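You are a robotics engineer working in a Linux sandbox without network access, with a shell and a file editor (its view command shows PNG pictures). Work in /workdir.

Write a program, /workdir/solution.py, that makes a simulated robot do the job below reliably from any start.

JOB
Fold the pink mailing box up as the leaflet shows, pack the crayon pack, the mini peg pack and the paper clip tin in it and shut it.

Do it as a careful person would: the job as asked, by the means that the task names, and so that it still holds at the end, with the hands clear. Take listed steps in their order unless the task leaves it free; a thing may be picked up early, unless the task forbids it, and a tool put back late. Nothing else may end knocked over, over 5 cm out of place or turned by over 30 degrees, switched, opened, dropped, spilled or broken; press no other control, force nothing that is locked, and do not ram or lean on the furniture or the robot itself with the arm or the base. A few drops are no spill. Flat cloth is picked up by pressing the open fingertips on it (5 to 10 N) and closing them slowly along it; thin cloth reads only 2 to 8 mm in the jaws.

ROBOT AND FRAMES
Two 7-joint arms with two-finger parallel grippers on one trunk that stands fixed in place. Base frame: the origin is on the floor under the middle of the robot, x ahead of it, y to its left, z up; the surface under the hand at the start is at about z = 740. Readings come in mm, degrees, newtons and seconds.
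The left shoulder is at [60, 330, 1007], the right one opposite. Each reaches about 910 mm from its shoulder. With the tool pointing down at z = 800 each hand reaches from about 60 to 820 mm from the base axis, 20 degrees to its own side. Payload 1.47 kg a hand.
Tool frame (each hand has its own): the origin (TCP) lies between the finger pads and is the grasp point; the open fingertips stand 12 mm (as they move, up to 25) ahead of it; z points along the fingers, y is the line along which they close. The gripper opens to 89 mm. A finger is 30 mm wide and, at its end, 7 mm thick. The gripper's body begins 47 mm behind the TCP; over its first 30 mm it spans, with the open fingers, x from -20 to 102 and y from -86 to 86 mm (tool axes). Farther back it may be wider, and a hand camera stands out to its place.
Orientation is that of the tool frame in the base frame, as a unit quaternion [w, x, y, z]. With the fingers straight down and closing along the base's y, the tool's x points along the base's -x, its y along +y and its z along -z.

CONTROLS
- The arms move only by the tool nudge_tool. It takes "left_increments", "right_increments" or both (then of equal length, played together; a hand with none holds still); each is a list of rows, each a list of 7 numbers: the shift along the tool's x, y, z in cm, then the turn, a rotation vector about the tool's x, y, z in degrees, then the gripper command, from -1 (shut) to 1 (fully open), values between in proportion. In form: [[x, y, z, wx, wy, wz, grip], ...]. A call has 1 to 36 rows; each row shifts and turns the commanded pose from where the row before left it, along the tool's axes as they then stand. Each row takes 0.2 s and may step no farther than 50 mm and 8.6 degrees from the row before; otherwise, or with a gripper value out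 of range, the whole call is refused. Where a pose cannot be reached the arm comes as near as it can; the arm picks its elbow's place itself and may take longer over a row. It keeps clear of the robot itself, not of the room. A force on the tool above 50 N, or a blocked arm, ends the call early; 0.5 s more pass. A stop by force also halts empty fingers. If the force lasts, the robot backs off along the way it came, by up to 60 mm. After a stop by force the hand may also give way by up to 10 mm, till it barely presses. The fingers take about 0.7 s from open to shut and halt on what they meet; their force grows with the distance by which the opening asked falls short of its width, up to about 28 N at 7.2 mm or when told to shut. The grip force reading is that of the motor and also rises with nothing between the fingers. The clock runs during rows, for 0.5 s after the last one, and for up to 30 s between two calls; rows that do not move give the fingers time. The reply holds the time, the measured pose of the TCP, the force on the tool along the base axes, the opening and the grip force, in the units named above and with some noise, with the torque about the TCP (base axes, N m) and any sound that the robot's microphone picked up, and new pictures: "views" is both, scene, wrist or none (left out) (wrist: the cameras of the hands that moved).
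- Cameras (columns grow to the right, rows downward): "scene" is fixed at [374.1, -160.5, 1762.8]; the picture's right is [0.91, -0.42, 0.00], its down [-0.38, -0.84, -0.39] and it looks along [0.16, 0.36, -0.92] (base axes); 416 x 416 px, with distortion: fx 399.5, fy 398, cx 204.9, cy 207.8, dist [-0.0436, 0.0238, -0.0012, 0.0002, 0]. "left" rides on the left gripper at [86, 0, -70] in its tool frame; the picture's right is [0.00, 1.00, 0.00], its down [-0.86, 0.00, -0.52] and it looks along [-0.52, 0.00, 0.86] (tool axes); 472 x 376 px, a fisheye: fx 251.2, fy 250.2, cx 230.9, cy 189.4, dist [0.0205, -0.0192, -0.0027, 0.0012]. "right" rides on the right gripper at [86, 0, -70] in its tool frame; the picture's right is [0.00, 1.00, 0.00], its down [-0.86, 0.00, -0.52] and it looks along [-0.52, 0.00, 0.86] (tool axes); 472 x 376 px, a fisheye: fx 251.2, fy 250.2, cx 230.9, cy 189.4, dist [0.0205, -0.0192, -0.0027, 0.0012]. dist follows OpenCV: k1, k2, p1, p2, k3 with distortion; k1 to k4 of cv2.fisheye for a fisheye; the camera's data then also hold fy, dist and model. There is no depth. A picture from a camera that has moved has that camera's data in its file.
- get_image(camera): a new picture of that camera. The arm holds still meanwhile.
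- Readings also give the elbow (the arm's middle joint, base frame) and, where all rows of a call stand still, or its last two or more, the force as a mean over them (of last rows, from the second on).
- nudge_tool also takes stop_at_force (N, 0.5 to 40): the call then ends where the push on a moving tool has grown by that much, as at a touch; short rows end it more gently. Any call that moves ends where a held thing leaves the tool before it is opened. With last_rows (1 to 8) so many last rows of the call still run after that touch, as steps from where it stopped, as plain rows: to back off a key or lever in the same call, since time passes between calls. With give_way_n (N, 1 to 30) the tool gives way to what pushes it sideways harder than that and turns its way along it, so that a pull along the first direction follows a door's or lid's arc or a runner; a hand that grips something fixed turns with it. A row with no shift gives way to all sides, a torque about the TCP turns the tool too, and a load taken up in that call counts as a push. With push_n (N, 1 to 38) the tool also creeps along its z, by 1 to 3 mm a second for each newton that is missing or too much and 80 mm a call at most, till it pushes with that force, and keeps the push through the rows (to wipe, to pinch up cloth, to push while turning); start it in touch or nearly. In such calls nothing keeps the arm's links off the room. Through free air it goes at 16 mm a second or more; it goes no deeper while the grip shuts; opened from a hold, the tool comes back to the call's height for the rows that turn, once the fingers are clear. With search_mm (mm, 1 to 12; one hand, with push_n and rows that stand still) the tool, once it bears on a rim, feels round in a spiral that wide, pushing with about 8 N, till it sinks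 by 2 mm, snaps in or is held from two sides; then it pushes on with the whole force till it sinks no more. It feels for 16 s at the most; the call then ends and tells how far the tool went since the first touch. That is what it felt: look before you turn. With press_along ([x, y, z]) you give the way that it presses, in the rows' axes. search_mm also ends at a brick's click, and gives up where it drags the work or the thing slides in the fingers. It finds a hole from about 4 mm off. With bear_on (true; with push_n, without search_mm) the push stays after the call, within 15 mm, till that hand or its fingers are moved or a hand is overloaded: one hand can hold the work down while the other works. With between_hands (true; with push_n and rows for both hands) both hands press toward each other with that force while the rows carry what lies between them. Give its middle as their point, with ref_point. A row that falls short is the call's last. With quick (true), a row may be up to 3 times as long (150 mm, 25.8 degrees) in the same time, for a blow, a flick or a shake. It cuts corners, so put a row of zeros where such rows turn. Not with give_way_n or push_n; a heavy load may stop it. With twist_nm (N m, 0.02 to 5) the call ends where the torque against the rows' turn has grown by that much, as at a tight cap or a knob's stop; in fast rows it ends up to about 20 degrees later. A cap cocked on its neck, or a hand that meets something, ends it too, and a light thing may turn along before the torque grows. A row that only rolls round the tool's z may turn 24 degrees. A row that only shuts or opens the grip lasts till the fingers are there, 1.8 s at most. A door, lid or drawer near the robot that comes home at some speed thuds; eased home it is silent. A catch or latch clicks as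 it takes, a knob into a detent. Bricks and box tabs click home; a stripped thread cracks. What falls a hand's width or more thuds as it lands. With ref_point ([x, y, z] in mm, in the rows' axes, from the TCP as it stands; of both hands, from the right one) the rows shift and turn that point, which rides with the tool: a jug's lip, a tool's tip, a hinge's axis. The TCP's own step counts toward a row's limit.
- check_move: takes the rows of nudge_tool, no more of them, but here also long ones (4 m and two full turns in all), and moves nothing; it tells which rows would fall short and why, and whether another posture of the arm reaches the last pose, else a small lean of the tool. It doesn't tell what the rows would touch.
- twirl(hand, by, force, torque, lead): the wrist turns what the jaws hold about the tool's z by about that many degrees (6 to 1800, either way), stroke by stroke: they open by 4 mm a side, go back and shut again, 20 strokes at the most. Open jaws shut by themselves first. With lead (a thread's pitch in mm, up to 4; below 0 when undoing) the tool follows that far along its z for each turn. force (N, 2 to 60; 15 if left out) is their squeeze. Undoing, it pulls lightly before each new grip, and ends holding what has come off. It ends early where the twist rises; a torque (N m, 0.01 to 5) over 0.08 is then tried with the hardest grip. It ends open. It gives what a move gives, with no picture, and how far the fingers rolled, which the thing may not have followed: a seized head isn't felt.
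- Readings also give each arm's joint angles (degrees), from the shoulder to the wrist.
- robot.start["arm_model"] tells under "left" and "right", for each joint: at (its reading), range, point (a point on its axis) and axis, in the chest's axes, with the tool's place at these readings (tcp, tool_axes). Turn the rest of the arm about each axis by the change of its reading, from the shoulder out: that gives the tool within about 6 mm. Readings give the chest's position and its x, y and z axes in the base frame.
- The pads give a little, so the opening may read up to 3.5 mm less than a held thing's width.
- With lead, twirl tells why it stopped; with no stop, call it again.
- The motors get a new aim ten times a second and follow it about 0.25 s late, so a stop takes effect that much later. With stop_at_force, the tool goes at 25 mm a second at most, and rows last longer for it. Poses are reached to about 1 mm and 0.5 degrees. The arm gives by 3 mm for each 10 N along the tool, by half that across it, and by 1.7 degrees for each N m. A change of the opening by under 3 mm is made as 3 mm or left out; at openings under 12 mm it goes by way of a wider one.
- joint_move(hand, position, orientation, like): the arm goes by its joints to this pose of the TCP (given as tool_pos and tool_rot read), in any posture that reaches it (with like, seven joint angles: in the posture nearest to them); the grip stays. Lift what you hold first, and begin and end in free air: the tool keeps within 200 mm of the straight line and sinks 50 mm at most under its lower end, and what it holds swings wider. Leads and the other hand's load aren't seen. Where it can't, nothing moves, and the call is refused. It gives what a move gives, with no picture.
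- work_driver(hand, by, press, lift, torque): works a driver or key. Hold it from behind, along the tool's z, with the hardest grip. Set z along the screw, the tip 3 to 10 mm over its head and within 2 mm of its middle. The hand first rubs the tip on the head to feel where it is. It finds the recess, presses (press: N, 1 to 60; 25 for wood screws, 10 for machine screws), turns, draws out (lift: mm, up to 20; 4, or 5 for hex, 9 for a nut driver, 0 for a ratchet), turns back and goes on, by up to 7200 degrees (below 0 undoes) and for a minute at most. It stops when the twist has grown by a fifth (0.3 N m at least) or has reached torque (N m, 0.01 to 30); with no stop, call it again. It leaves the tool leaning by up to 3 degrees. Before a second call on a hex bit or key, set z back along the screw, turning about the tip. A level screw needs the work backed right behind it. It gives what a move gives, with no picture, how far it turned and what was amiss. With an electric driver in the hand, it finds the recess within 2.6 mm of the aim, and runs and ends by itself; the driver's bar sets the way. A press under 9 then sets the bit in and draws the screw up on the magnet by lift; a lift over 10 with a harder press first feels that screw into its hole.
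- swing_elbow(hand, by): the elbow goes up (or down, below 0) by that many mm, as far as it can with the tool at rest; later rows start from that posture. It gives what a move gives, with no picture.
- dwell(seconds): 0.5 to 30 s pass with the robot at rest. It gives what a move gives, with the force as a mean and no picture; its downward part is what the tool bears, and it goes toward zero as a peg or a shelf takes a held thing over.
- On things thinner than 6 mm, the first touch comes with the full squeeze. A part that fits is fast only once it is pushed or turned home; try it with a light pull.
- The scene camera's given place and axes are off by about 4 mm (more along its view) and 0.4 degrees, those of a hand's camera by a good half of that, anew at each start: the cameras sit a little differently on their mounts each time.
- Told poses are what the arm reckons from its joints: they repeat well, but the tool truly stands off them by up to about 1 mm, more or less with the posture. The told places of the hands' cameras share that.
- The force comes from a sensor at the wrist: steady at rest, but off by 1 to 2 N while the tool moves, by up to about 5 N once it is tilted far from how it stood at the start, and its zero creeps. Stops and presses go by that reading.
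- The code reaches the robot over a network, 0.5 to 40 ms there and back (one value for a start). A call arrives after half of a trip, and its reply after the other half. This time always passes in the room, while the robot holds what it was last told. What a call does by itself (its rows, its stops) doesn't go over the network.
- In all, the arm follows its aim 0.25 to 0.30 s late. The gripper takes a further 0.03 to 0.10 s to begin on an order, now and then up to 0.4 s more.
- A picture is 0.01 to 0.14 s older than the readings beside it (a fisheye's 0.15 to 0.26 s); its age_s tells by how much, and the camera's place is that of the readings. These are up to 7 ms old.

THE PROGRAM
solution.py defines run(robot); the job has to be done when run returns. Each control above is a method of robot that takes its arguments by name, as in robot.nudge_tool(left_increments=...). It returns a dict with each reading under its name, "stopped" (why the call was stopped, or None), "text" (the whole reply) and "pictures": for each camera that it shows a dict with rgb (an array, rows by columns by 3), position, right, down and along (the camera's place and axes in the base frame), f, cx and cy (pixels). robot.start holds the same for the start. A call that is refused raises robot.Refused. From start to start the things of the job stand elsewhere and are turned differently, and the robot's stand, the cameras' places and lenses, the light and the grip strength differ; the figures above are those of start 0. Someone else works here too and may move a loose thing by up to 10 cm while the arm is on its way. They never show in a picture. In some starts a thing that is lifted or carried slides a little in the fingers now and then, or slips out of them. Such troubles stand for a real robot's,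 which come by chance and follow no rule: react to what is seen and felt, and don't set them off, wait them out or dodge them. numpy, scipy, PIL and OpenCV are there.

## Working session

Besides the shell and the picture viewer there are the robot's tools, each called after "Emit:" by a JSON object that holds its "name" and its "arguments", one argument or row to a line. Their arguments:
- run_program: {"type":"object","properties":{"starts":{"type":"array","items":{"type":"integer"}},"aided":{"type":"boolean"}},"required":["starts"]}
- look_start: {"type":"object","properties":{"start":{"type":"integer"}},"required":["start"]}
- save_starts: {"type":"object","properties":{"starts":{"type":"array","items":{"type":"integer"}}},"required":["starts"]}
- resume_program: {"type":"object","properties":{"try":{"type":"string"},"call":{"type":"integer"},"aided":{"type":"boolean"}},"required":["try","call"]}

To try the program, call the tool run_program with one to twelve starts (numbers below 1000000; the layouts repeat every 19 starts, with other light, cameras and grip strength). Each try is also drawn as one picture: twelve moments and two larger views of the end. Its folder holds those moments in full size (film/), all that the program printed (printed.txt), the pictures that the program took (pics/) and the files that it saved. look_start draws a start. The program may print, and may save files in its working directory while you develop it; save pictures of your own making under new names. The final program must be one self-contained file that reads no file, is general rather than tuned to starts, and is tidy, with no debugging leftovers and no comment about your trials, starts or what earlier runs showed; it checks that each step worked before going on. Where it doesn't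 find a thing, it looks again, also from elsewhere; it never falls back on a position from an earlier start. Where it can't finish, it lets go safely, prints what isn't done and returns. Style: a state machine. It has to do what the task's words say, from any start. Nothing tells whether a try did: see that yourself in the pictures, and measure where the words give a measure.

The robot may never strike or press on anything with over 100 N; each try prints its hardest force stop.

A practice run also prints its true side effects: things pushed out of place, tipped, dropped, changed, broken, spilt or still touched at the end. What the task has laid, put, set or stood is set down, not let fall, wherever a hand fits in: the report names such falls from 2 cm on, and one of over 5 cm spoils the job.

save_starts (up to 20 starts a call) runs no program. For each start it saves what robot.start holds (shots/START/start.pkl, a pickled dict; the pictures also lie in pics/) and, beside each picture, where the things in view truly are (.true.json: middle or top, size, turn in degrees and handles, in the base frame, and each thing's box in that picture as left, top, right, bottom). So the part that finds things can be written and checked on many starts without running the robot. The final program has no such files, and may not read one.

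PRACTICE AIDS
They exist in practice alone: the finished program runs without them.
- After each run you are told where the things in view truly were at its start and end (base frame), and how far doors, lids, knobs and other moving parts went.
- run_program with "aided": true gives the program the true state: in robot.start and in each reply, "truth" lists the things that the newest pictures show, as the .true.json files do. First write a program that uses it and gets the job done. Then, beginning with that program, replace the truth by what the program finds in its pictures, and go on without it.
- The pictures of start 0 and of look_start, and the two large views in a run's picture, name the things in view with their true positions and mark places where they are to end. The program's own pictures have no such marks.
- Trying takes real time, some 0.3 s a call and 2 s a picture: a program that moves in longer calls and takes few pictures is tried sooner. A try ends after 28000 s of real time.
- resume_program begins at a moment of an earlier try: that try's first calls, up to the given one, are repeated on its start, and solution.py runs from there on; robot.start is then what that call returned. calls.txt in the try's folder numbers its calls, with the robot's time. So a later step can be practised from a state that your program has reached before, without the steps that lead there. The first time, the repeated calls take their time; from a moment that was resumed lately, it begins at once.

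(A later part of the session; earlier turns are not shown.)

```bash
cd /workdir; ls; wc -l src/*; cat mk.py; cat src/a_head.py src/b_model.py
```

```text
__pycache__
dev
mk.py
pics
runs
shots
solution.py
src
start0
v
  113 src/a_head.py
  190 src/b_model.py
  273 src/c_vision.py
  115 src/d_arms.py
  174 src/e_plan.py
  676 src/f_job.py
  131 src/z_debug.py
 1672 total
#!/usr/bin/env python3
"""mk.py [final] [KEY=value ...] [resume=run/sNNN] [extra=file]"""
import sys,pickle,py_compile,re
src=''.join(open('/workdir/src/%s.py'%f).read().rstrip('\n')+'\n\n\n' for f in ('a_head','b_model','c_vision','d_arms','e_plan','f_job')).rstrip('\n')+'\n'
if 'final' not in sys.argv:
    o=dict(CHEAT=0,DUMP=1,GAPS=1,VERBOSE=0,STOP_AT=None,HALT_ON_TROUBLE=0,RESUME=None); extra=''
    for a in sys.argv[1:]:
        k,v=a.split('=',1)
        if k=='resume': o['RESUME']=pickle.load(open('/workdir/runs/%s.pkl'%v,'rb'))
        elif k=='extra': extra+=open('/workdir/dev/'+v).read()
        else: o[k]=int(v) if v.isdigit() else v
    o['STATES']=sorted(set(re.findall(r"return '(\w+)'",src))|{'survey','recover'})
    src+=''.join('%s = %s\n'%(k,re.sub(r'np\.float64\(([^)]*)\)',r'\1',repr(v))) for k,v in o.items())+extra+open('/workdir/src/z_debug.py').read()
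open('/workdir/solution.py','w').write(src); py_compile.compile('/workdir/solution.py',doraise=True); print('built',len(src.split('\n')))
"""Fold the pink mailing box as its leaflet shows, pack three things in it and shut it.

Lengths are in mm, angles in degrees, forces in newtons. In the box's own frame the origin lies on
the table under the middle of the bottom, x points to the front wall, y across the box and z up.
The box is first dragged to a work place where its front points to the robot's right, so that the
right hand works at the front and the left hand at the lid. One hand always holds the card down
while the other one folds; creases are bent past their aim, because the card springs back.
"""
from collections import Counter
from contextlib import suppress
from itertools import product

import cv2
import numpy as np
from scipy.optimize import least_squares
from scipy.spatial.transform import Rotation

TABLE = 740.0
EX, EY, EZ = np.eye(3)
OTHER = {'left': 'right', 'right': 'left'}
SIDE = {'left': 1, 'right': -1}
SHOULDER = {hand: np.array([60.0, 330 * sign, 1007]) for hand, sign in SIDE.items()}
WRIST = 247.0
PLATFORM_EDGE, ROOM_WIDTH = 180.0, 520.0
FRONT_HAND, BACK_HAND = 'right', 'left'
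WORK_ANGLE = -90.0


class Trouble(Exception):
    """A step did not work; it may be tried again."""


# ------------------------------------------------------------------------------------- geometry

def vec(*values):
    return np.array(values, float)


def sin(angle):
    return np.sin(np.radians(angle))


def cos(angle):
    return np.cos(np.radians(angle))


def wrap(angle, period=360):
    return (angle + period / 2) % period - period / 2


def length(vector):
    return np.linalg.norm(vector, axis=-1)


def heading(angle):
    return vec(cos(angle), sin(angle), 0)


def azimuth(vector):
    return float(np.degrees(np.arctan2(vector[1], vector[0])))


def turn(rotation_vector):
    return Rotation.from_rotvec(np.radians(rotation_vector)).as_matrix()


def turn_between(first, second):
    """The rotation vector from one orientation to another, in the axes of the first."""
    return np.degrees(Rotation.from_matrix(first.T @ second).as_rotvec())


def downward(roll, toward=0.0, lean=0.0):
    """A tool that points down with its camera at azimuth `roll`, its wrist leaning `toward`."""
    return turn(lean * heading(toward + 90)) @ turn(roll * EZ) @ np.diag([1.0, -1.0, -1.0])


def lean_and_roll(rot):
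    """Splits a downward tool's orientation into a lean (rotation vector) and a roll."""
    axis = np.cross(EZ, -rot[:, 2])
    lean = axis / (length(axis) + 1e-12) * np.degrees(np.arctan2(length(axis), -rot[2, 2]))
    return lean, azimuth(turn(-lean) @ rot[:, 0])


def steps(first, last, size):
    """Even steps of at most `size` from `first` (left out) to `last`."""
    return np.linspace(first, last, int(np.ceil(abs(last - first) / size - 1e-9)) + 1)[1:]


def grid(xs, ys, z):
    x, y = np.meshgrid(xs, ys, indexing='ij')
    return np.stack([x, y, np.full(x.shape, float(z))], -1)


class Frame:
    """A place and a heading on the table."""

    def __init__(self, x, y, angle):
        self.origin, self.angle, self.axes = vec(x, y, TABLE), float(angle), turn(angle * EZ)

    def world(self, points):
        return np.asarray(points, float) @ self.axes.T + self.origin

    def local(self, points):
        return (np.asarray(points, float) - self.origin) @ self.axes

    def moved(self, x, y, angle=0.0):
        return Frame(self.origin[0] + x, self.origin[1] + y, self.angle + angle)

    def pose(self, point, rot, spot=(0, 0, 0)):
        """The tool pose that puts `spot` (tool axes) at `point`, both `point` and `rot` local."""
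        return self.world(vec(*point) - rot @ vec(*spot)), self.axes @ rot


# --------------------------------------------------------------------------------------- models

CARD = 3.0
HALF_DEPTH, HALF_WIDTH = 66.5, 86.5
WALL, LID, FLAP, WING = 53.5, 122.0, 45.0, 44.6
EAR_HINGE, WING_HINGE = 63.5, 81.4
RIM = WALL + CARD
LID_HINGE = vec(-HALF_DEPTH, 0, WALL + CARD / 2)
SIDE_BEND, PINCH_HEIGHT = 142.0, 20.0
SPRING = 0.58


class Panel:
    """One panel of the blank: its outline as it lies flat, and the crease that joins its parent."""

    def __init__(self, parent, hinge, out, outline):
        self.parent, self.hinge, self.out = parent, vec(*hinge, CARD / 2), vec(*out, 0)
        self.outline = np.array([(x, y, CARD / 2) for x, y in outline])
        self.reach = float(np.max((self.outline - self.hinge) @ self.out))
        self.low, self.high = self.outline.min(0) - CARD / 2 * EZ, self.outline.max(0) + CARD / 2 * EZ
        points, normals = [], []
        for start, end in zip(self.outline, np.roll(self.outline, -1, 0)):
            count = int(round(length(end - start) / 7))
            normal = np.cross(end - start, EZ) / length(end - start)
            normal *= np.sign(normal @ (start - self.outline.mean(0)))
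            points += [start + (end - start) * (i + 0.5) / count for i in range(count)]
            normals += [normal] * count
        self.points, self.normals = np.array(points), np.array(normals)
        face = grid(*[np.linspace(a, b, int((b - a) / 5) + 2) for a, b in zip(self.low[:2], self.high[:2])], CARD / 2)
        face = face.reshape(-1, 3)
        self.face = face[(((face[:, None] - self.points) * self.normals).sum(2) < 0.5).all(1)]
        self.cut = ~self.on_crease(self.points) if parent else np.zeros(len(points), bool)

    def on_crease(self, points):
        return np.abs((points - self.hinge) @ self.out) < 0.6

    def ray(self, angle):
        """The direction from the crease to the free edge, at this fold angle."""
        return self.out * cos(angle) + EZ * sin(angle)


def side(sign):
    return 'side%+d' % sign


def ear(end, sign):
    return '%s ear%+d' % ('front' if end > 0 else 'back', sign)


def wing(sign):
    return 'wing%+d' % sign


def make_panels():
    def strip(parent, start, end, width, end_width):
        outline = [(start, width), (end, end_width), (end, -end_width), (start, -width)]
        return Panel(parent, (start, 0), (np.sign(end - start), 0), outline)

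    panels = {'bottom': strip(None, -HALF_DEPTH, HALF_DEPTH, HALF_WIDTH, HALF_WIDTH),
              'front wall': strip('bottom', HALF_DEPTH, 120, 86.5, 86.5),
              'wall top': strip('front wall', 120, 126.5, 84, 84),
              'inner wall': strip('wall top', 126.5, 178, 83, 80),
              'back wall': strip('bottom', -HALF_DEPTH, -120, 86.5, 86.5),
              'lid': strip('back wall', -120, -242, WING_HINGE, WING_HINGE),
              'flap': strip('lid', -242, -242 - FLAP, 80, 70)}
    side_shape = [(-EAR_HINGE, HALF_WIDTH), (-EAR_HINGE, 138), (EAR_HINGE, 138), (EAR_HINGE, HALF_WIDTH)]
    ear_shape = [(EAR_HINGE, 89.5), (EAR_HINGE, 136.5), (105, 136.5), (122, 127), (122, 89.5)]
    wing_shape = [(-124, WING_HINGE), (-127, 92), (-133, 101), (-145, 112), (-160, 120), (-175, 126),
                  (-220, 126), (-235, WING_HINGE)]
    for s in (1, -1):
        panels[side(s)] = Panel('bottom', (0, s * HALF_WIDTH), (0, s), [(x, s * y) for x, y in side_shape])
        panels[wing(s)] = Panel('lid', (0, s * WING_HINGE), (0, s), [(x, s * y) for x, y in wing_shape])
        for e in (1, -1):
            panels[ear(e, s)] = Panel(side(s), (e * EAR_HINGE, 0), (e, 0), [(e * x, s * y) for x, y in ear_shape])
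    for panel in panels.values():
        if panel.parent:
            panels[panel.parent].cut &= ~panel.on_crease(panels[panel.parent].points)
    return panels


PANELS = make_panels()
BLANK_MIDDLE = vec(-55, 0, 0)
BLANK_PARTS = [(vec(-54.5, 0), vec(232.5, 87)), (vec(-56.5, 0), vec(178.5, 138))]


def family(name):
    """A panel and all that hang on it."""
    return [name] + [n for child, panel in PANELS.items() if panel.parent == name for n in family(child)]


def place_panels(frame, angles):
    """For each panel, the rotation and shift that take its flat outline to where it is now."""
    places = {'bottom': (frame.axes, frame.origin)}
    for name, panel in PANELS.items():
        if panel.parent:
            rot, shift = places[panel.parent]
            if angles.get(name):
                folded = rot @ turn(angles[name] * np.cross(panel.out, EZ))
                rot, shift = folded, shift + (rot - folded) @ panel.hinge
            places[name] = rot, shift
    return places


def face_points(frame, angles):
    """Points all over the box's panels."""
    return np.vstack([PANELS[name].face @ rot.T + shift for name, (rot, shift) in place_panels(frame, angles).items()])


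def tip(width):
    """How far the fingertips stand ahead of the TCP at this opening."""
    return float(np.interp(width, [0, 11, 22, 45, 67, 89], [24.4, 25, 25.1, 23.4, 19.5, 12.2]))


def hand_blocks(width):
    """The hand's outline as blocks in tool axes: (lower corner, upper corner) each."""
    half, end, knuckle = width / 2, tip(width), np.interp(width, [0, 44, 89], [53, 71, 86])
    link = (knuckle + half + 12) / 2
    return np.array([[(-15, half, end - 55), (15, half + 11.5, end)],
                     [(-15, -half - 11.5, end - 55), (15, -half, end)],
                     [(-13, half, -45), (13, link, -28)],
                     [(-13, -link, -45), (13, -half, -28)],
                     [(-13, -knuckle, -62), (13, knuckle, -45)],
                     [(-22, -51, -100), (31, 51, -45)],
                     [(-36, -46, -155), (36, 46, -100)],
                     [(-56, -17, -118), (-30, 17, -82)],
                     [(-42, -42, -292), (42, 42, -155)],
                     [(36, -6, -125), (80, 6, -88)],
                     [(76, -17, -98), (110, 17, -66)]], float)


def hand_corners(position, rot, width):
    """Points all over the hand, in the base frame."""
    points = [np.stack(np.meshgrid(*[np.linspace(a, b, int((b - a) / 30) + 2) for a, b in block.T]), -1)
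              .reshape(-1, 3) for block in hand_blocks(width)]
    return np.vstack(points) @ rot.T + position


def hand_gap(first, second):
    """The least distance between two hands, each given as (position, orientation, opening)."""
    gaps = []
    for one, (position, rot, width) in ((first, second), (second, first)):
        points, blocks = ((hand_corners(*one) - position) @ rot)[:, None], hand_blocks(width)
        outside = np.maximum(blocks[:, 0] - points, points - blocks[:, 1])
        gaps.append((length(np.maximum(outside, 0)) + np.minimum(outside.max(2), 0)).min())
    return min(gaps)


def reach_left(hand, position, rot):
    """How much farther from its shoulder the arm could take this pose."""
    wrist = position - WRIST * rot[:, 2] - SHOULDER[hand]
    aside = length(wrist - (wrist @ rot[:, 2]) * rot[:, 2])
    return 649 - np.hypot(aside - 76, wrist @ rot[:, 2])


def blocked(eye, points, blocks):
    """Which sight lines from `eye` to `points` pass one of the blocks (rot, shift, low, high)."""
    hit = np.zeros(len(points), bool)
    for rot, shift, low, high in blocks:
        start, way = (eye - shift) @ rot, (points - eye) @ rot + 1e-9
        near, far = (low - start) / way, (high - start) / way
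        enter, leave = np.minimum(near, far).max(1), np.maximum(near, far).min(1)
        hit |= (enter < leave) & (leave > 0) & (enter < 1)
    return hit


THING_HEIGHT = 16.0


class Thing:
    """A thing to pack: the sizes of its top and its label, its colour, and its place across the box."""

    def __init__(self, name, size, label, colour, berth):
        self.name, self.size, self.label, self.colour, self.berth = name, size, label, colour, berth
        self.round = size[0] == size[1]
        self.radius = size[0] / 2 if self.round else np.hypot(*size) / 2
        self.frame, self.floor, self.packed = None, 0.0, False
        top = grid(*[np.linspace(-extent / 2, extent / 2, int(extent / 5) + 2) for extent in size], THING_HEIGHT)
        self.top = top[length(top[..., :2]) < self.radius + 1]


# The leaflet is a board that leans back; its pink drawings lie at (across, up the slope) on it.
LEAFLET_WIDTH, LEAFLET_SLOPE, LEAFLET_DEPTH = 420.0, 54.0, 195.0
LEAFLET_DRAWINGS = [(-100, 52), (105, 48), (-153, 142), (-52, 142), (48, 142), (153, 145),
                    (-157, 228), (-55, 235), (50, 235), (155, 235)]
LEAFLET_BOARD = np.array([(x, y, x * np.tan(np.radians(LEAFLET_SLOPE)) + 5)
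                          for x in np.arange(0, LEAFLET_DEPTH, 5) for y in np.arange(-210, 211, 5)])
LEAFLET_FOOTPRINT = np.array([(0, y, 0) for y in range(-210, 211, 30)]
                             + [(x, y, 0) for x in range(30, 200, 40) for y in (-210, 210)], float)
```

```bash
cd /workdir; cat src/c_vision.py
```

```text
# --------------------------------------------------------------------------------------- vision

def pink(r, g, b):
    return np.minimum(r + b - 2 * g, 4 * (r - b) + 0.2)


def teal(r, g, b):
    return np.minimum(g - r, 1.5 * (b - r))


def yellow(r, g, b):
    return np.minimum(g - b, r - b)


def purple(r, g, b):
    return np.minimum(b - g, 2 * (b - r))


class Camera:
    """What is learnt about a hand's camera: its colour cast and how it sits on its mount."""

    def __init__(self):
        self.white = None
        self.mount = np.zeros(6)


class Picture:
    """A fisheye picture, with the hands that stand in its way."""

    def __init__(self, data, camera, hands):
        self.data, self.camera = data, camera
        self.eye = vec(*data['position'])
        self.axes = np.array([data['right'], data['down'], data['along']], float)
        self.rgb = cv2.GaussianBlur(np.asarray(data['rgb'], np.float32), (0, 0), 0.6)
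        self.blocks = [(rot, position, low - 4, high + 4) for position, rot, width in hands
                       for low, high in hand_blocks(width)[:9 if length(position - self.eye) < 115 else None]]
        self.bright = self.rgb.mean(2)
        if camera.white is None:
            plain = self.rgb[(self.bright > 90) & (self.rgb.max(2) < 245)]
            camera.white = np.median(plain / plain.mean(1, keepdims=True), 0).astype(np.float32)
        red, green, blue = np.moveaxis(self.rgb, 2, 0)
        self.card = (red + blue - 2 * green) / (cv2.GaussianBlur(self.bright, (0, 0), 5) + 15)

    def colour(self, measure):
        """A colour measure of each pixel, whatever the light."""
        balanced = self.rgb / self.camera.white
        return measure(*np.moveaxis(balanced / (balanced.mean(2, keepdims=True) + 15), 2, 0))

    def project(self, points, mount=None):
        mount = self.camera.mount if mount is None else mount
        rays = (points - self.eye) @ self.axes.T - mount[:3]
        rays = rays - np.cross(np.radians(mount[3:]), rays)
        radius = length(rays[..., :2]) + 1e-9
        angle = np.minimum(np.arctan2(radius, rays[..., 2]), 1.4)
        bent = angle * np.polyval(list(self.data['dist'])[::-1] + [1], angle ** 2)
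        focal, centre = vec(self.data['f'], self.data['fy']), vec(self.data['cx'], self.data['cy'])
        return rays[..., :2] * (bent / radius)[..., None] * focal + centre

    def shows(self, points, margin=2):
        """Which points lie inside the picture with no hand before them."""
        flat = points.reshape(-1, 3)
        pixels = self.project(flat)
        seen = ((pixels >= margin) & (pixels < vec(*self.bright.shape[::-1]) - 1 - margin)).all(1)
        seen &= length(pixels - vec(self.data['cx'], self.data['cy'])) < self.data['f'] - margin
        seen[seen] = ~blocked(self.eye, flat[seen], self.blocks)
        return seen.reshape(points.shape[:-1])

    def read(self, image, points):
        return read_pixels(image, self.project(points))


def read_pixels(image, pixels):
    pixels = np.asarray(pixels, np.float32)
    rows = pixels.reshape(len(pixels), -1, 2)
    values = cv2.remap(image, rows, None, cv2.INTER_LINEAR, borderMode=cv2.BORDER_REPLICATE)
    return values.reshape(pixels.shape[:-1])


def pink_evidence(pictures, points):
    """From -1 to 1, how surely the pictures show pink at these points; near cameras count more."""
    votes, weights = np.zeros(points.shape[:-1]), np.zeros(points.shape[:-1])
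    for picture in pictures:
        colour, bright = picture.read(picture.colour(pink), points), picture.read(picture.bright, points)
        vote = np.clip((colour - 0.1) / 0.07, -1, 1)
        vote[bright < 30] = -0.3
        washed_out = (bright > 228) & (vote < 0)
        weight = (picture.shows(points) & ~washed_out) * (300 / length(points - picture.eye)) ** 2
        votes, weights = votes + vote * weight, weights + weight
    return (votes / (weights + 0.03)).astype(np.float32)


def find_box(pictures, angles, headings=range(-180, 180, 3)):
    """Where on the table the box, folded this far, matches the pink best; None if nowhere well."""
    cell, storey, half = 5.0, 25.0, 55
    xs, ys = np.arange(-100, 1150, cell), np.arange(-750, 750, cell)
    points = face_points(Frame(0, 0, 0), angles) - BLANK_MIDDLE - TABLE * EZ
    layers = np.round(points[:, 2] / storey).astype(int).clip(0)
    evidence = [pink_evidence(pictures, grid(xs, ys, TABLE + CARD + storey * k)) for k in range(layers.max() + 1)]
    best = (0.0, None)
    for angle in headings:
        patterns = np.zeros((len(evidence), 2 * half + 1, 2 * half + 1), np.float32)
        np.add.at(patterns, (layers, *np.round((points @ turn(angle * EZ).T)[:, :2].T / cell + half).astype(int)), 1)
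        shadow = cv2.morphologyEx(np.uint8(patterns.any(0)), cv2.MORPH_CLOSE, np.ones((3, 3)))
        patterns[0] -= cv2.dilate(shadow, np.ones((9, 9))) - shadow
        match = sum(cv2.matchTemplate(*pair, cv2.TM_CCORR) for pair in zip(evidence, patterns)) / np.abs(patterns).sum()
        i, j = np.unravel_index(match.argmax(), match.shape)
        if match[i, j] > best[0]:
            origin = Frame(xs[i + half], ys[j + half], angle).world(-BLANK_MIDDLE)
            best = match[i, j], Frame(*origin[:2], angle)
    return best[1] if best[0] > 0.25 else None


def card_edges(picture, places, names):
    """The points of these panels' edges where the picture should show the pink end.

    Gives each point's panel, its flat place, its pixel and the picture's direction out of the pink.
    """
    blocks = {name: (*places[name], PANELS[name].low, PANELS[name].high) for name in PANELS}
    owners, flats, pixels, normals = [], [], [], []
    for name in names:
        panel, (rot, shift) = PANELS[name], places[name]
        eye = (picture.eye - shift) @ rot
        flat = panel.points + CARD / 2 * (np.sign(eye[2] - CARD / 2) * EZ - panel.normals * ~panel.cut[:, None])
        sight = (eye - flat) / length(eye - flat)[:, None]
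        facing = np.abs(sight[:, 2])
        depth = (2.5 / np.maximum(facing, 0.2))[:, None] * panel.normals
        edge, inner, outer = (p @ rot.T + shift for p in (flat, flat - depth, flat + depth))
        others = [block for other, block in blocks.items() if other != name]
        rim = panel.cut & ((sight * panel.normals).sum(1) > 0.5)
        use = (facing > 0.12) & picture.shows(edge, 6) & ~blocked(picture.eye, inner, others)
        beyond = np.where(rim[:, None], edge + 2 * sight @ rot.T, outer - 150 * sight @ rot.T)
        use &= ~blocked(picture.eye, beyond, others)
        pixel = picture.project(edge)
        along = picture.project(edge + np.cross(panel.normals, EZ) @ rot.T) - pixel
        normal = along[:, ::-1] * [1, -1] / (length(along)[:, None] + 1e-9)
        normal *= np.sign((normal * (picture.project(outer) - pixel)).sum(1))[:, None]
        owners += [name] * int(use.sum())
        flats.append(flat[use])
        pixels.append(pixel[use])
        normals.append(normal[use])
    return np.array(owners), np.vstack(flats), np.vstack(pixels), np.vstack(normals)


def pink_drop(picture, pixels, normals, offsets):
    """How much the pink fades across each edge point, at these offsets along its normal."""
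    across = normals[:, None, None] * offsets[:, None, None]
    along = (normals[:, ::-1] * [1, -1])[:, None, None] * np.arange(-2, 3)[:, None]
    middle, half = pixels[:, None, None] + across + along, 1.3 * normals[:, None, None]
    return (read_pixels(picture.card, middle - half) - read_pixels(picture.card, middle + half)).mean(2)


def match_edges(picture, places, names, search):
    """Finds the edges in the picture, within `search` mm of where they are expected."""
    owners, flats, pixels, normals = card_edges(picture, places, names)
    if len(owners) == 0:
        return owners, flats, pixels, normals
    span = max(2.5, search * picture.data['f'] / length(places['bottom'][1] - picture.eye))
    offsets = np.arange(-np.ceil(span), np.ceil(span) + 0.1, 0.5)
    drop = pink_drop(picture, pixels, normals, offsets)
    best = np.clip((drop * (1 - 0.3 * (offsets / span) ** 2)).argmax(1), 1, len(offsets) - 2)
    before, peak, after = (drop[np.arange(len(best)), best + k] for k in (-1, 0, 1))
    good = (peak > 0.05) & (peak >= before) & (peak > after)
    found = offsets[best] + 0.25 * (before - after) / np.minimum(before - 2 * peak + after, -1e-6)
    return owners[good], flats[good], (pixels + normals * found[:, None])[good], normals[good]


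def fit_box(pictures, frame, angles, names, free=(), cameras=(), searches=(8, 4, 2)):
    """Fits the box's place, the `free` creases and the `cameras`' mounts to the panels' edges.

    Gives the frame, the angles and the number of edge points that agree with them.
    """
    spread = vec(10, 10, 4, *[6] * len(free), *[2, 2, 2, 0.25, 0.25, 0.25] * len(cameras))

    def unpack(values):
        changed = {**angles, **{name: angles.get(name, 0) + values[3 + i] for i, name in enumerate(free)}}
        return frame.moved(*values[:3]), changed, dict(zip(cameras, values[3 + len(free):].reshape(-1, 6)))

    def misses(values):
        moved, changed, mounts = unpack(values)
        places, parts = place_panels(moved, changed), []
        for picture, (owners, flats, pixels, normals) in zip(pictures, matches):
            points = np.zeros_like(flats)
            for name in set(owners):
                points[owners == name] = flats[owners == name] @ places[name][0].T + places[name][1]
            parts.append(((picture.project(points, mounts.get(picture.camera)) - pixels) * normals).sum(1))
        return np.concatenate(parts + [values / spread])

    values = np.concatenate([np.zeros(3 + len(free))] + [camera.mount for camera in cameras])
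    for search in searches:
        matches = [match_edges(p, place_panels(*unpack(values)[:2]), names, search) for p in pictures]
        values = least_squares(misses, values, loss='cauchy', f_scale=search / 3, x_scale=spread, max_nfev=15).x
        for camera, mount in unpack(values)[2].items():
            camera.mount = mount
    return (*unpack(values)[:2], int((np.abs(misses(values)[:-len(values)]) < 1.2).sum()))


def crease_angle(pictures, frame, angles, name, low=0, high=110):
    """The fold angle at which a panel's edges stand out best."""
    def strength(angle):
        places, drops = place_panels(frame, {**angles, name: angle}), [[]]
        for picture in pictures:
            _, _, pixels, normals = card_edges(picture, places, family(name))
            if len(pixels):
                drops.append(pink_drop(picture, pixels, normals, vec(-1, 0, 1)).mean(1))
        drops = np.concatenate(drops)
        return np.clip(drops, -0.2, 0.2).sum() / (len(drops) + 5)

    return float(max(np.arange(low, high + 1, 2.0), key=strength))


def find_thing(picture, thing, around, span, height=THING_HEIGHT):
    """Looks for a thing's top within `span` of a point; gives its frame and how well it matches."""
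    cell = 1.0 if span < 200 else 2.5
    size = int((thing.radius + 15) / cell)
    xs, ys = (c + np.arange(-int(span / cell) - size, int(span / cell) + size + 1) * cell for c in around[:2])
    top = grid(xs, ys, TABLE + height)
    evidence = np.clip(picture.read(picture.colour(thing.colour), top) / 0.4, 0.1, 1) * picture.shows(top)
    spots = grid(*[np.arange(-size, size + 1) * cell] * 2, 0)
    best = (0.0, None)
    for angle in [0] if thing.round else np.arange(0, 180, 2 * cell):
        local = np.abs(spots @ turn(angle * EZ))[..., :2]
        if thing.round:
            outside = length(local) - thing.label[0] / 2
            bands = (outside > -5) & (outside < 0), (outside > 0) & (outside < 5), (outside > 8) & (outside < 14)
        else:
            outside, off_label = ((local - vec(*extent) / 2).max(-1) for extent in (thing.size, thing.label))
            bands = (off_label > 0) & (outside < 0), (off_label > -5) & (off_label < 0), (outside > 8) & (outside < 14)
        pattern = sum(weight * band / band.sum() for weight, band in zip((1, -0.7, -0.5), bands))
        match = cv2.matchTemplate(evidence.astype(np.float32), pattern.astype(np.float32), cv2.TM_CCORR)
        i, j = np.unravel_index(match.argmax(), match.shape)
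        if match[i, j] > best[0]:
            best = float(match[i, j]), Frame(xs[i + size], ys[j + size], angle)
    return best[1], best[0]


def find_leaflet(pictures):
    """The frame at the middle of the leaflet's foot, its x pointing away from the robot."""
    drawings = np.array(LEAFLET_DRAWINGS, float)
    gaps = np.array([(x, y) for x in (-104, 0, 104) for y in (100, 190)] + [(x, 50) for x in (-180, -15, 45, 170)])
    across, up = np.vstack([drawings, gaps]).T
    spots = np.stack([up * cos(LEAFLET_SLOPE), -across, up * sin(LEAFLET_SLOPE)], -1)
    weights = np.r_[np.full(len(drawings), 1 / len(drawings)), np.full(len(gaps), -1 / len(gaps))]
    images = [cv2.GaussianBlur(np.clip(p.colour(pink), 0, 0.3) * (p.bright > 45), (0, 0), 2.5) for p in pictures]
    best = (0.0, None)
    for xs, ys, angles in ((np.arange(-250, 251, 12), np.arange(-400, 401, 12), range(-40, 41, 4)),
                           (np.arange(-15, 16, 3), np.arange(-15, 16, 3), range(-4, 5))):
        middle = best[1] or Frame(780, 50, 0)
        feet = (grid(xs, ys, 0) + middle.origin).reshape(-1, 1, 3)
        for angle in middle.angle + np.array(angles):
            points = feet + spots @ turn(angle * EZ).T
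            score = sum(p.read(image, points) @ weights for p, image in zip(pictures, images)) / len(pictures)
            if score.max() > best[0]:
                best = score.max(), Frame(*feet[score.argmax(), 0, :2], angle)
    return best[1], best[0]


def find_table_edge(pictures):
    """The frame on the table's near edge, its x pointing onto the table."""
    xs, ys = np.arange(100, 420, 2.0), np.arange(-400, 401, 10.0)
    table = grid(xs, ys, TABLE)
    rise = np.zeros((len(xs) - 4, len(ys)))
    for picture in pictures:
        level, seen = np.log(picture.read(picture.bright, table) + 20), picture.shows(table)
        rise += np.clip(level[4:] - level[:-4], 0, 0.8) * seen[4:] * seen[:-4]
    best = (0.0, None)
    for angle in np.arange(-20, 20.1, 0.5):
        rows = np.arange(len(rise))[:, None] - np.round(ys * np.tan(np.radians(angle)) / 2).astype(int)
        score = (rise[np.clip(rows, 0, len(rise) - 1), np.arange(len(ys))] * (rows >= 0)).mean(1)
        if score.max() > best[0]:
            best = score.max(), Frame(xs[score.argmax() + 2], 0, angle)
    return best[1], best[0]
```

```bash
cd /workdir; cat src/d_arms.py src/e_plan.py
```

```text
# ----------------------------------------------------------------------------------------- arms

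HOME_JOINTS = [3, -16, 1, 112, 0, 84, 94]
STILL = (None, None, None)


def wrist_roll(hand, position, rot):
    """About what the arm's last joint reads in this pose; it must not pass 175 either way."""
    return wrap(SIDE[hand] * (lean_and_roll(rot)[1] - azimuth(position - SHOULDER[hand])))


def glide(hand, start, end, via=None, step=45):
    """Poses from `start` to `end`, rolling the way round that the wrist's range allows."""
    corners = np.array([start[0], (start[0] + end[0]) / 2 if via is None else via, end[0]])
    marks = np.r_[0, np.cumsum(length(np.diff(corners, axis=0)) + 1e-6)]
    (first_lean, first_roll), (last_lean, _) = lean_and_roll(start[1]), lean_and_roll(end[1])
    roll = (azimuth(end[0] - SHOULDER[hand]) - azimuth(start[0] - SHOULDER[hand])
            + SIDE[hand] * (wrist_roll(hand, *end[:2]) - wrist_roll(hand, *start[:2])))
    count = int(max(marks[-1] / step, np.hypot(roll, length(last_lean - first_lean)) / 7.8)) + 1
    return [(vec(*[np.interp(t * marks[-1], marks, column) for column in corners.T]),
             turn(first_lean + (last_lean - first_lean) * t) @ downward(first_roll + roll * t))
            for t in np.linspace(0, 1, count + 1)]


class Arms:
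    """Takes the hands through waypoints: (position, orientation, opening), None for 'as it is'."""

    def __init__(self, robot):
        self.robot, self.reply = robot, robot.start
        self.cameras = {hand: Camera() for hand in OTHER}
        self.aim = {hand: (*self.pose(hand), self.width(hand)) for hand in OTHER}

    def pose(self, hand):
        w, x, y, z = self.reply[hand + '_tool_rot']
        return vec(*self.reply[hand + '_tool_pos']), Rotation.from_quat([x, y, z, w]).as_matrix()

    def width(self, hand):
        return self.reply[hand + '_width']

    def force(self, hand):
        return vec(*self.reply[hand + '_contact_force'])

    def take_pose_as_aim(self, hand):
        self.aim[hand] = (*self.pose(hand), self.aim[hand][2])

    def divide(self, hand, way, step, angle):
        """The way in single rows."""
        last, track = self.aim[hand], []
        for waypoint in way:
            position, rot, width = (old if new is None else new for old, new in zip(last, (*waypoint, None)))
            rotation = turn_between(last[1], rot)
            count = max(1, int(np.ceil(max(length(position - last[0]) / step, length(rotation) / angle) - 1e-6)))
            track += [(last[0] + (position - last[0]) * t, last[1] @ turn(rotation * t), width)
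                      for t in np.arange(1, count + 1) / count]
            last = position, rot, width
        return track

    def move(self, hand, way, step=48, angle=8.4, carrying=False, **options):
        """Follows the way; tells whether the touch asked for with stop_at_force ended it."""
        while way:
            track, last, rows = self.divide(hand, way, step, angle), self.aim[hand], []
            for position, rot, width in track[:36]:
                row = [*((position - last[0]) @ last[1] / 10), *turn_between(last[1], rot), min(width / 44.5 - 1, 1)]
                rows.append([float(value) for value in row])
                last = position, rot, width
            self.reply = self.robot.nudge_tool(**{hand + '_increments': rows}, **options)
            self.aim[hand], way, why = last, track[36:], self.reply['stopped']
            astray = length(self.pose(hand)[0] - last[0]) > 2 and length(self.force(hand)) < 2.5
            if why or astray or 'push_n' in options:
                self.take_pose_as_aim(hand)
            if why and 'as was asked' in why:
                return True
            if why and ('left the tool' not in why or carrying):
                raise Trouble(why)
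            if why:
                way = track[int(why.split('row ')[1].split()[0]) - 1:]
        return False

    def arrive(self, hand, way, **options):
        """Follows a way through free air and comes to rest at its end."""
        goal = self.divide(hand, way, 48, 8.4)[-1][0]
        self.move(hand, list(way) + [STILL] * 2, **options)
        self.take_pose_as_aim(hand)
        if length(self.pose(hand)[0] - goal) > 25:
            raise Trouble('the %s hand does not get there' % hand)

    def shift(self, hand, by, width=None, **options):
        return self.move(hand, [(self.aim[hand][0] + by, None, width)], **options)

    def grip(self, hand, width):
        """Sets the opening and gives what it reads then."""
        self.move(hand, [(None, None, width)] * 4)
        return self.width(hand)

    def push(self, hand, way, force, direction, **options):
        along = [float(value) for value in direction @ self.aim[hand][1]]
        self.move(hand, way, push_n=force, press_along=along, **options)

    def unwind(self, hand, position, rot):
        """Goes by the joints to a pose high over the table, into the arm's roomiest posture."""
        x, y, z, w = Rotation.from_matrix(rot).as_quat().tolist()
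        self.reply = self.robot.joint_move(hand=hand, position=position.tolist(), orientation=[w, x, y, z],
                                           like=HOME_JOINTS)
        self.take_pose_as_aim(hand)
        if self.reply['stopped']:
            raise Trouble(self.reply['stopped'])

    def wait(self, seconds):
        self.reply = self.robot.dwell(seconds=seconds)

    def look(self, hand):
        data = self.robot.get_image(camera=hand)['pictures'][hand]
        return Picture(data, self.cameras[hand], [(*self.pose(each), self.width(each)) for each in OTHER])


# ------------------------------------------------------------------------------------- planning

class Relief:
    """How high the given points stand over each spot of the table, widened by a margin."""

    def __init__(self, points, margin):
        heights = np.full((320, 360), TABLE, np.float32)
        np.maximum.at(heights, self.cells(points), points[:, 2])
        self.heights = cv2.dilate(heights, np.ones((2 * (margin // 5) + 1,) * 2, np.uint8))

    @staticmethod
    def cells(points):
        return tuple(np.clip(((points[:, :2] + (200, 900)) / 5).astype(int), 0, (319, 359)).T)

    def lift(self, points):
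        """How far these points have to rise to be clear."""
        return float((self.heights[self.cells(points)] - points[:, 2]).max())

    def hits(self, points):
        heights = self.heights[self.cells(points)]
        return bool(((heights > points[:, 2]) & (heights > TABLE)).any())


def fingertip(rot, width, toward):
    """The inner edge of the tip of that finger which stands on the side `toward`, in tool axes."""
    return 0, np.sign(rot[:, 1] @ toward) * width / 2, tip(width)


def pressing(box, point, rot):
    """The pose in which the shut fingertips just touch a level face at `point`."""
    lowest = 15 * abs(rot[2, 0]) + 6 * abs(rot[2, 1])
    return box.pose(vec(*point) + lowest * EZ, rot, (0, 0, tip(0)))


class Fold:
    """The poses in which one finger scoops a panel up by its free edge and bends it over."""

    def __init__(self, hand, name, along, roll):
        self.hand, self.name, self.panel = hand, name, PANELS[name]
        self.hinge = self.panel.hinge + along * np.abs(np.cross(self.panel.out, EZ))
        self.steep, self.slanted = (downward(roll, azimuth(self.panel.out), lean) for lean in (6, 22))
        self.finger = fingertip(self.slanted, 30, self.panel.out)

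    def beside(self, box):
        out = self.panel.out
        return *box.pose(self.hinge + (self.panel.reach + 7) * out, self.steep, fingertip(self.steep, 40, out)), 40

    def at(self, box, point):
        return *box.pose(point, self.slanted, self.finger), 30

    def beyond(self, box, angle):
        return self.at(box, self.hinge + (self.panel.reach + 9) * self.panel.ray(angle))

    def bending(self, box, angle, depth=13):
        ray = self.panel.ray(angle)
        edge = self.hinge + self.panel.reach * ray + CARD / 2 * self.panel.ray(angle - 90)
        return self.at(box, edge + depth * (self.slanted[:, 2] if angle < 68 else -ray))


def ease(hand, position, rot, *_):
    """How far a pose is from the limits of the arm and of the wrist's roll."""
    return min(reach_left(hand, position, rot) - 10, 160 - abs(wrist_roll(hand, position, rot)))


def plan_first_side(box, relief, edge):
    """Which side to fold where the blank lies, and how; gives the fold and where to hold the card."""
    options = []
    for sign, hand, offset, roll in product((1, -1), OTHER, range(-90, 91, 45), (0, 180)):
        away = offset - 90 * sign
        fold = Fold(hand, side(sign), -30 * cos(away), roll)
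        hold = (35 * cos(away), -sign * (25 + 25 * cos(offset)), CARD), downward(away, away, 18)
        holder = *pressing(box, *hold), 0
        poses = [fold.beside(box)] + [fold.bending(box, angle) for angle in (30, 90, SIDE_BEND)]
        wrists = [(p - WRIST * rot[:, 2])[1] for p, rot, _ in (poses[-1], holder)]
        margins = [min(ease(hand, *pose) for pose in poses), ease(OTHER[hand], *holder),
                   SIDE[hand] * (wrists[0] - wrists[1]) - 40, edge.local(poses[0][0])[0] - 35]
        if min(margins) > -40:
            margins.append(2 * min(hand_gap(pose, holder) for pose in poses[2:]) - 10)
            margins.append(-100 if any(relief.hits(hand_corners(*pose)) for pose in poses + [holder]) else 100)
            options.append((min(margins) + 0.1 * np.minimum(margins, 100).mean(), fold, hold))
    if not options:
        raise Trouble('no side of the blank is within reach')
    return max(options, key=lambda option: option[0])[1:]


def blank_distance(points):
    """How far points, given in the box's frame, lie outside the flat blank."""
    return np.minimum(*[length(np.maximum(np.abs(points[..., :2] - middle) - half, 0)) for middle, half in BLANK_PARTS])


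def plan_slide(box, goal, turning, hand, pinch, leaflet, things, edge):
    """The frames through which to drag the blank so that it stays clear of all else, and their cost."""
    spots = np.vstack([leaflet.world(LEAFLET_FOOTPRINT)] + [thing.frame.origin for thing in things])
    radii = np.r_[np.full(len(LEAFLET_FOOTPRINT), 30), [thing.radius + 20 for thing in things]]
    weights = np.r_[np.full(len(LEAFLET_FOOTPRINT), 20), [0.5] * len(things)]
    corners = np.array([(*(middle + half * signs), 0) for middle, half in BLANK_PARTS
                        for signs in product((1, -1), (1, -1))])
    start = box.world(BLANK_MIDDLE)
    middles = grid(np.arange(start[0] % 20 + 260, 780, 20), np.arange(start[1] % 20 - 360, 440, 20), TABLE)
    moves = list(product(range(-2, 3), range(-2, 3)))
    angles = box.angle + np.r_[np.zeros(6), np.linspace(0, turning, int(abs(turning) / 8) + 2), np.full(6, turning)]
    cost, choices = 1e6 * (length(middles - start) > 1), []
    for angle in angles:
        axes = turn(angle * EZ)
        origins = middles - axes @ BLANK_MIDDLE
        outline, grip = origins[:, :, None] + corners @ axes.T, origins + axes @ pinch
        near = np.maximum(radii - blank_distance((spots - origins[:, :, None]) @ axes), 0) @ weights
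        limits = [outline[..., 0].min(2) - PLATFORM_EDGE, ROOM_WIDTH - np.abs(outline[..., 1]).max(2),
                  edge.local(origins)[..., 0] - 90, 690 - length((grip - SHOULDER[hand])[..., :2]),
                  grip[..., 0] - 280, 150 + SIDE[hand] * grip[..., 1]]
        padded = np.pad(cost, 2, constant_values=1e9)
        ways = np.array([padded[2 - i:, 2 - j:][:len(cost), :cost.shape[1]] + i * i + j * j for i, j in moves])
        cost = ways.min(0) + near + 20 * np.maximum(-np.array(limits), 0).sum(0)
        choices.append(ways.argmin(0))
    cell = np.unravel_index(length(middles - goal.world(BLANK_MIDDLE)).argmin(), cost.shape)
    total, frames = cost[cell], [Frame(*goal.origin[:2], angles[-1])]
    for angle, choice in zip(angles[::-1], choices[::-1]):
        frames.insert(0, Frame(*(middles[cell] - turn(angle * EZ) @ BLANK_MIDDLE)[:2], angle))
        cell = tuple(np.subtract(cell, moves[choice[cell]]))
    return total, [box] + frames


def plan_drag(box, goal, sign, leaflet, things, edge):
    """The hand, its roll and the frames for dragging the blank by a raised side, as far as the wrist allows."""
    options, pinch, shortest = [], vec(0, sign * HALF_WIDTH, PINCH_HEIGHT), wrap(goal.angle - box.angle)
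    turnings = [shortest] + [shortest - 360 * np.sign(shortest)] * int(abs(shortest) > 130)
    for hand, turning in product(OTHER, turnings):
        cost, frames = plan_slide(box, goal, turning, hand, pinch, leaflet, things, edge)
        for roll in (0, 180):
            rolls = np.unwrap([wrist_roll(hand, *frame.pose(pinch, downward(roll))) for frame in frames], period=360)
            count = int(np.cumprod(np.abs(rolls) < 155).sum())
            if count > 1:
                options.append((cost + 0.3 * np.abs(rolls).max() + 100 * (len(frames) - count),
                                hand, roll, frames, count))
    return min(options, key=lambda option: option[0])[1:]


def plan_parking(thing, hand, others, frames, leaflet, edge):
    """The nearest free spot within the hand's easy reach that the blank will not sweep."""
    spots = grid(np.arange(300, 800, 10), np.arange(-450, 451, 10), TABLE).reshape(-1, 3)
    room = [edge.local(spots)[:, 0] - 50, 670 + thing.radius - length((spots - SHOULDER[hand])[:, :2]),
            length(spots[:, None] - leaflet.world(LEAFLET_FOOTPRINT)).min(1) - 60,
            SIDE[hand] * spots[:, 1] + 150, leaflet.local(spots)[:, 0] * -1 + 999 * (np.abs(leaflet.local(spots)[:, 1]) > 210)]
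    room += [blank_distance(frame.local(spots)) - 40 for frame in frames]
    room += [length(spots - other.frame.origin) - other.radius - 40 for other in others]
    lack = np.maximum(thing.radius - np.min(room, 0), 0)
    return spots[np.argmin(length(spots - thing.frame.origin) + 50 * lack)]


class Grasp:
    """A way to take a thing from above, across its width or along its length, maybe with a lean."""

    def __init__(self, hand, thing, roll, lean):
        self.hand, self.thing, self.roll, self.lean = hand, thing, roll, lean
        self.width = thing.size[0 if roll % 180 else 1]
        self.opening = min(self.width + 22, 88)

    def pose(self, frame, floor):
        rot = downward(self.roll, self.roll + 180, self.lean)
        return frame.pose((0, 0, floor + 3 + 15 * abs(sin(self.lean))), rot, (0, 0, tip(self.width)))


def plan_grasps(thing, relief, rolls, leans, floor):
    """The grasps that are within reach and clear of all else, the easiest first."""
    options = []
    for hand, roll, lean in product(OTHER, rolls, leans):
        grasp = Grasp(hand, thing, roll, lean)
        position, rot = grasp.pose(thing.frame, floor)
        margin = min(ease(hand, position, rot), ease(hand, position + 75 * EZ, rot), SIDE[hand] * position[1] + 150)
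        if margin > 0 and not relief.hits(hand_corners(position, rot, grasp.opening)):
            options.append((min(margin, 40) - 1.5 * abs(lean) + 0.05 * SIDE[hand] * position[1], grasp))
    return [grasp for _, grasp in sorted(options, key=lambda option: -option[0])]
```

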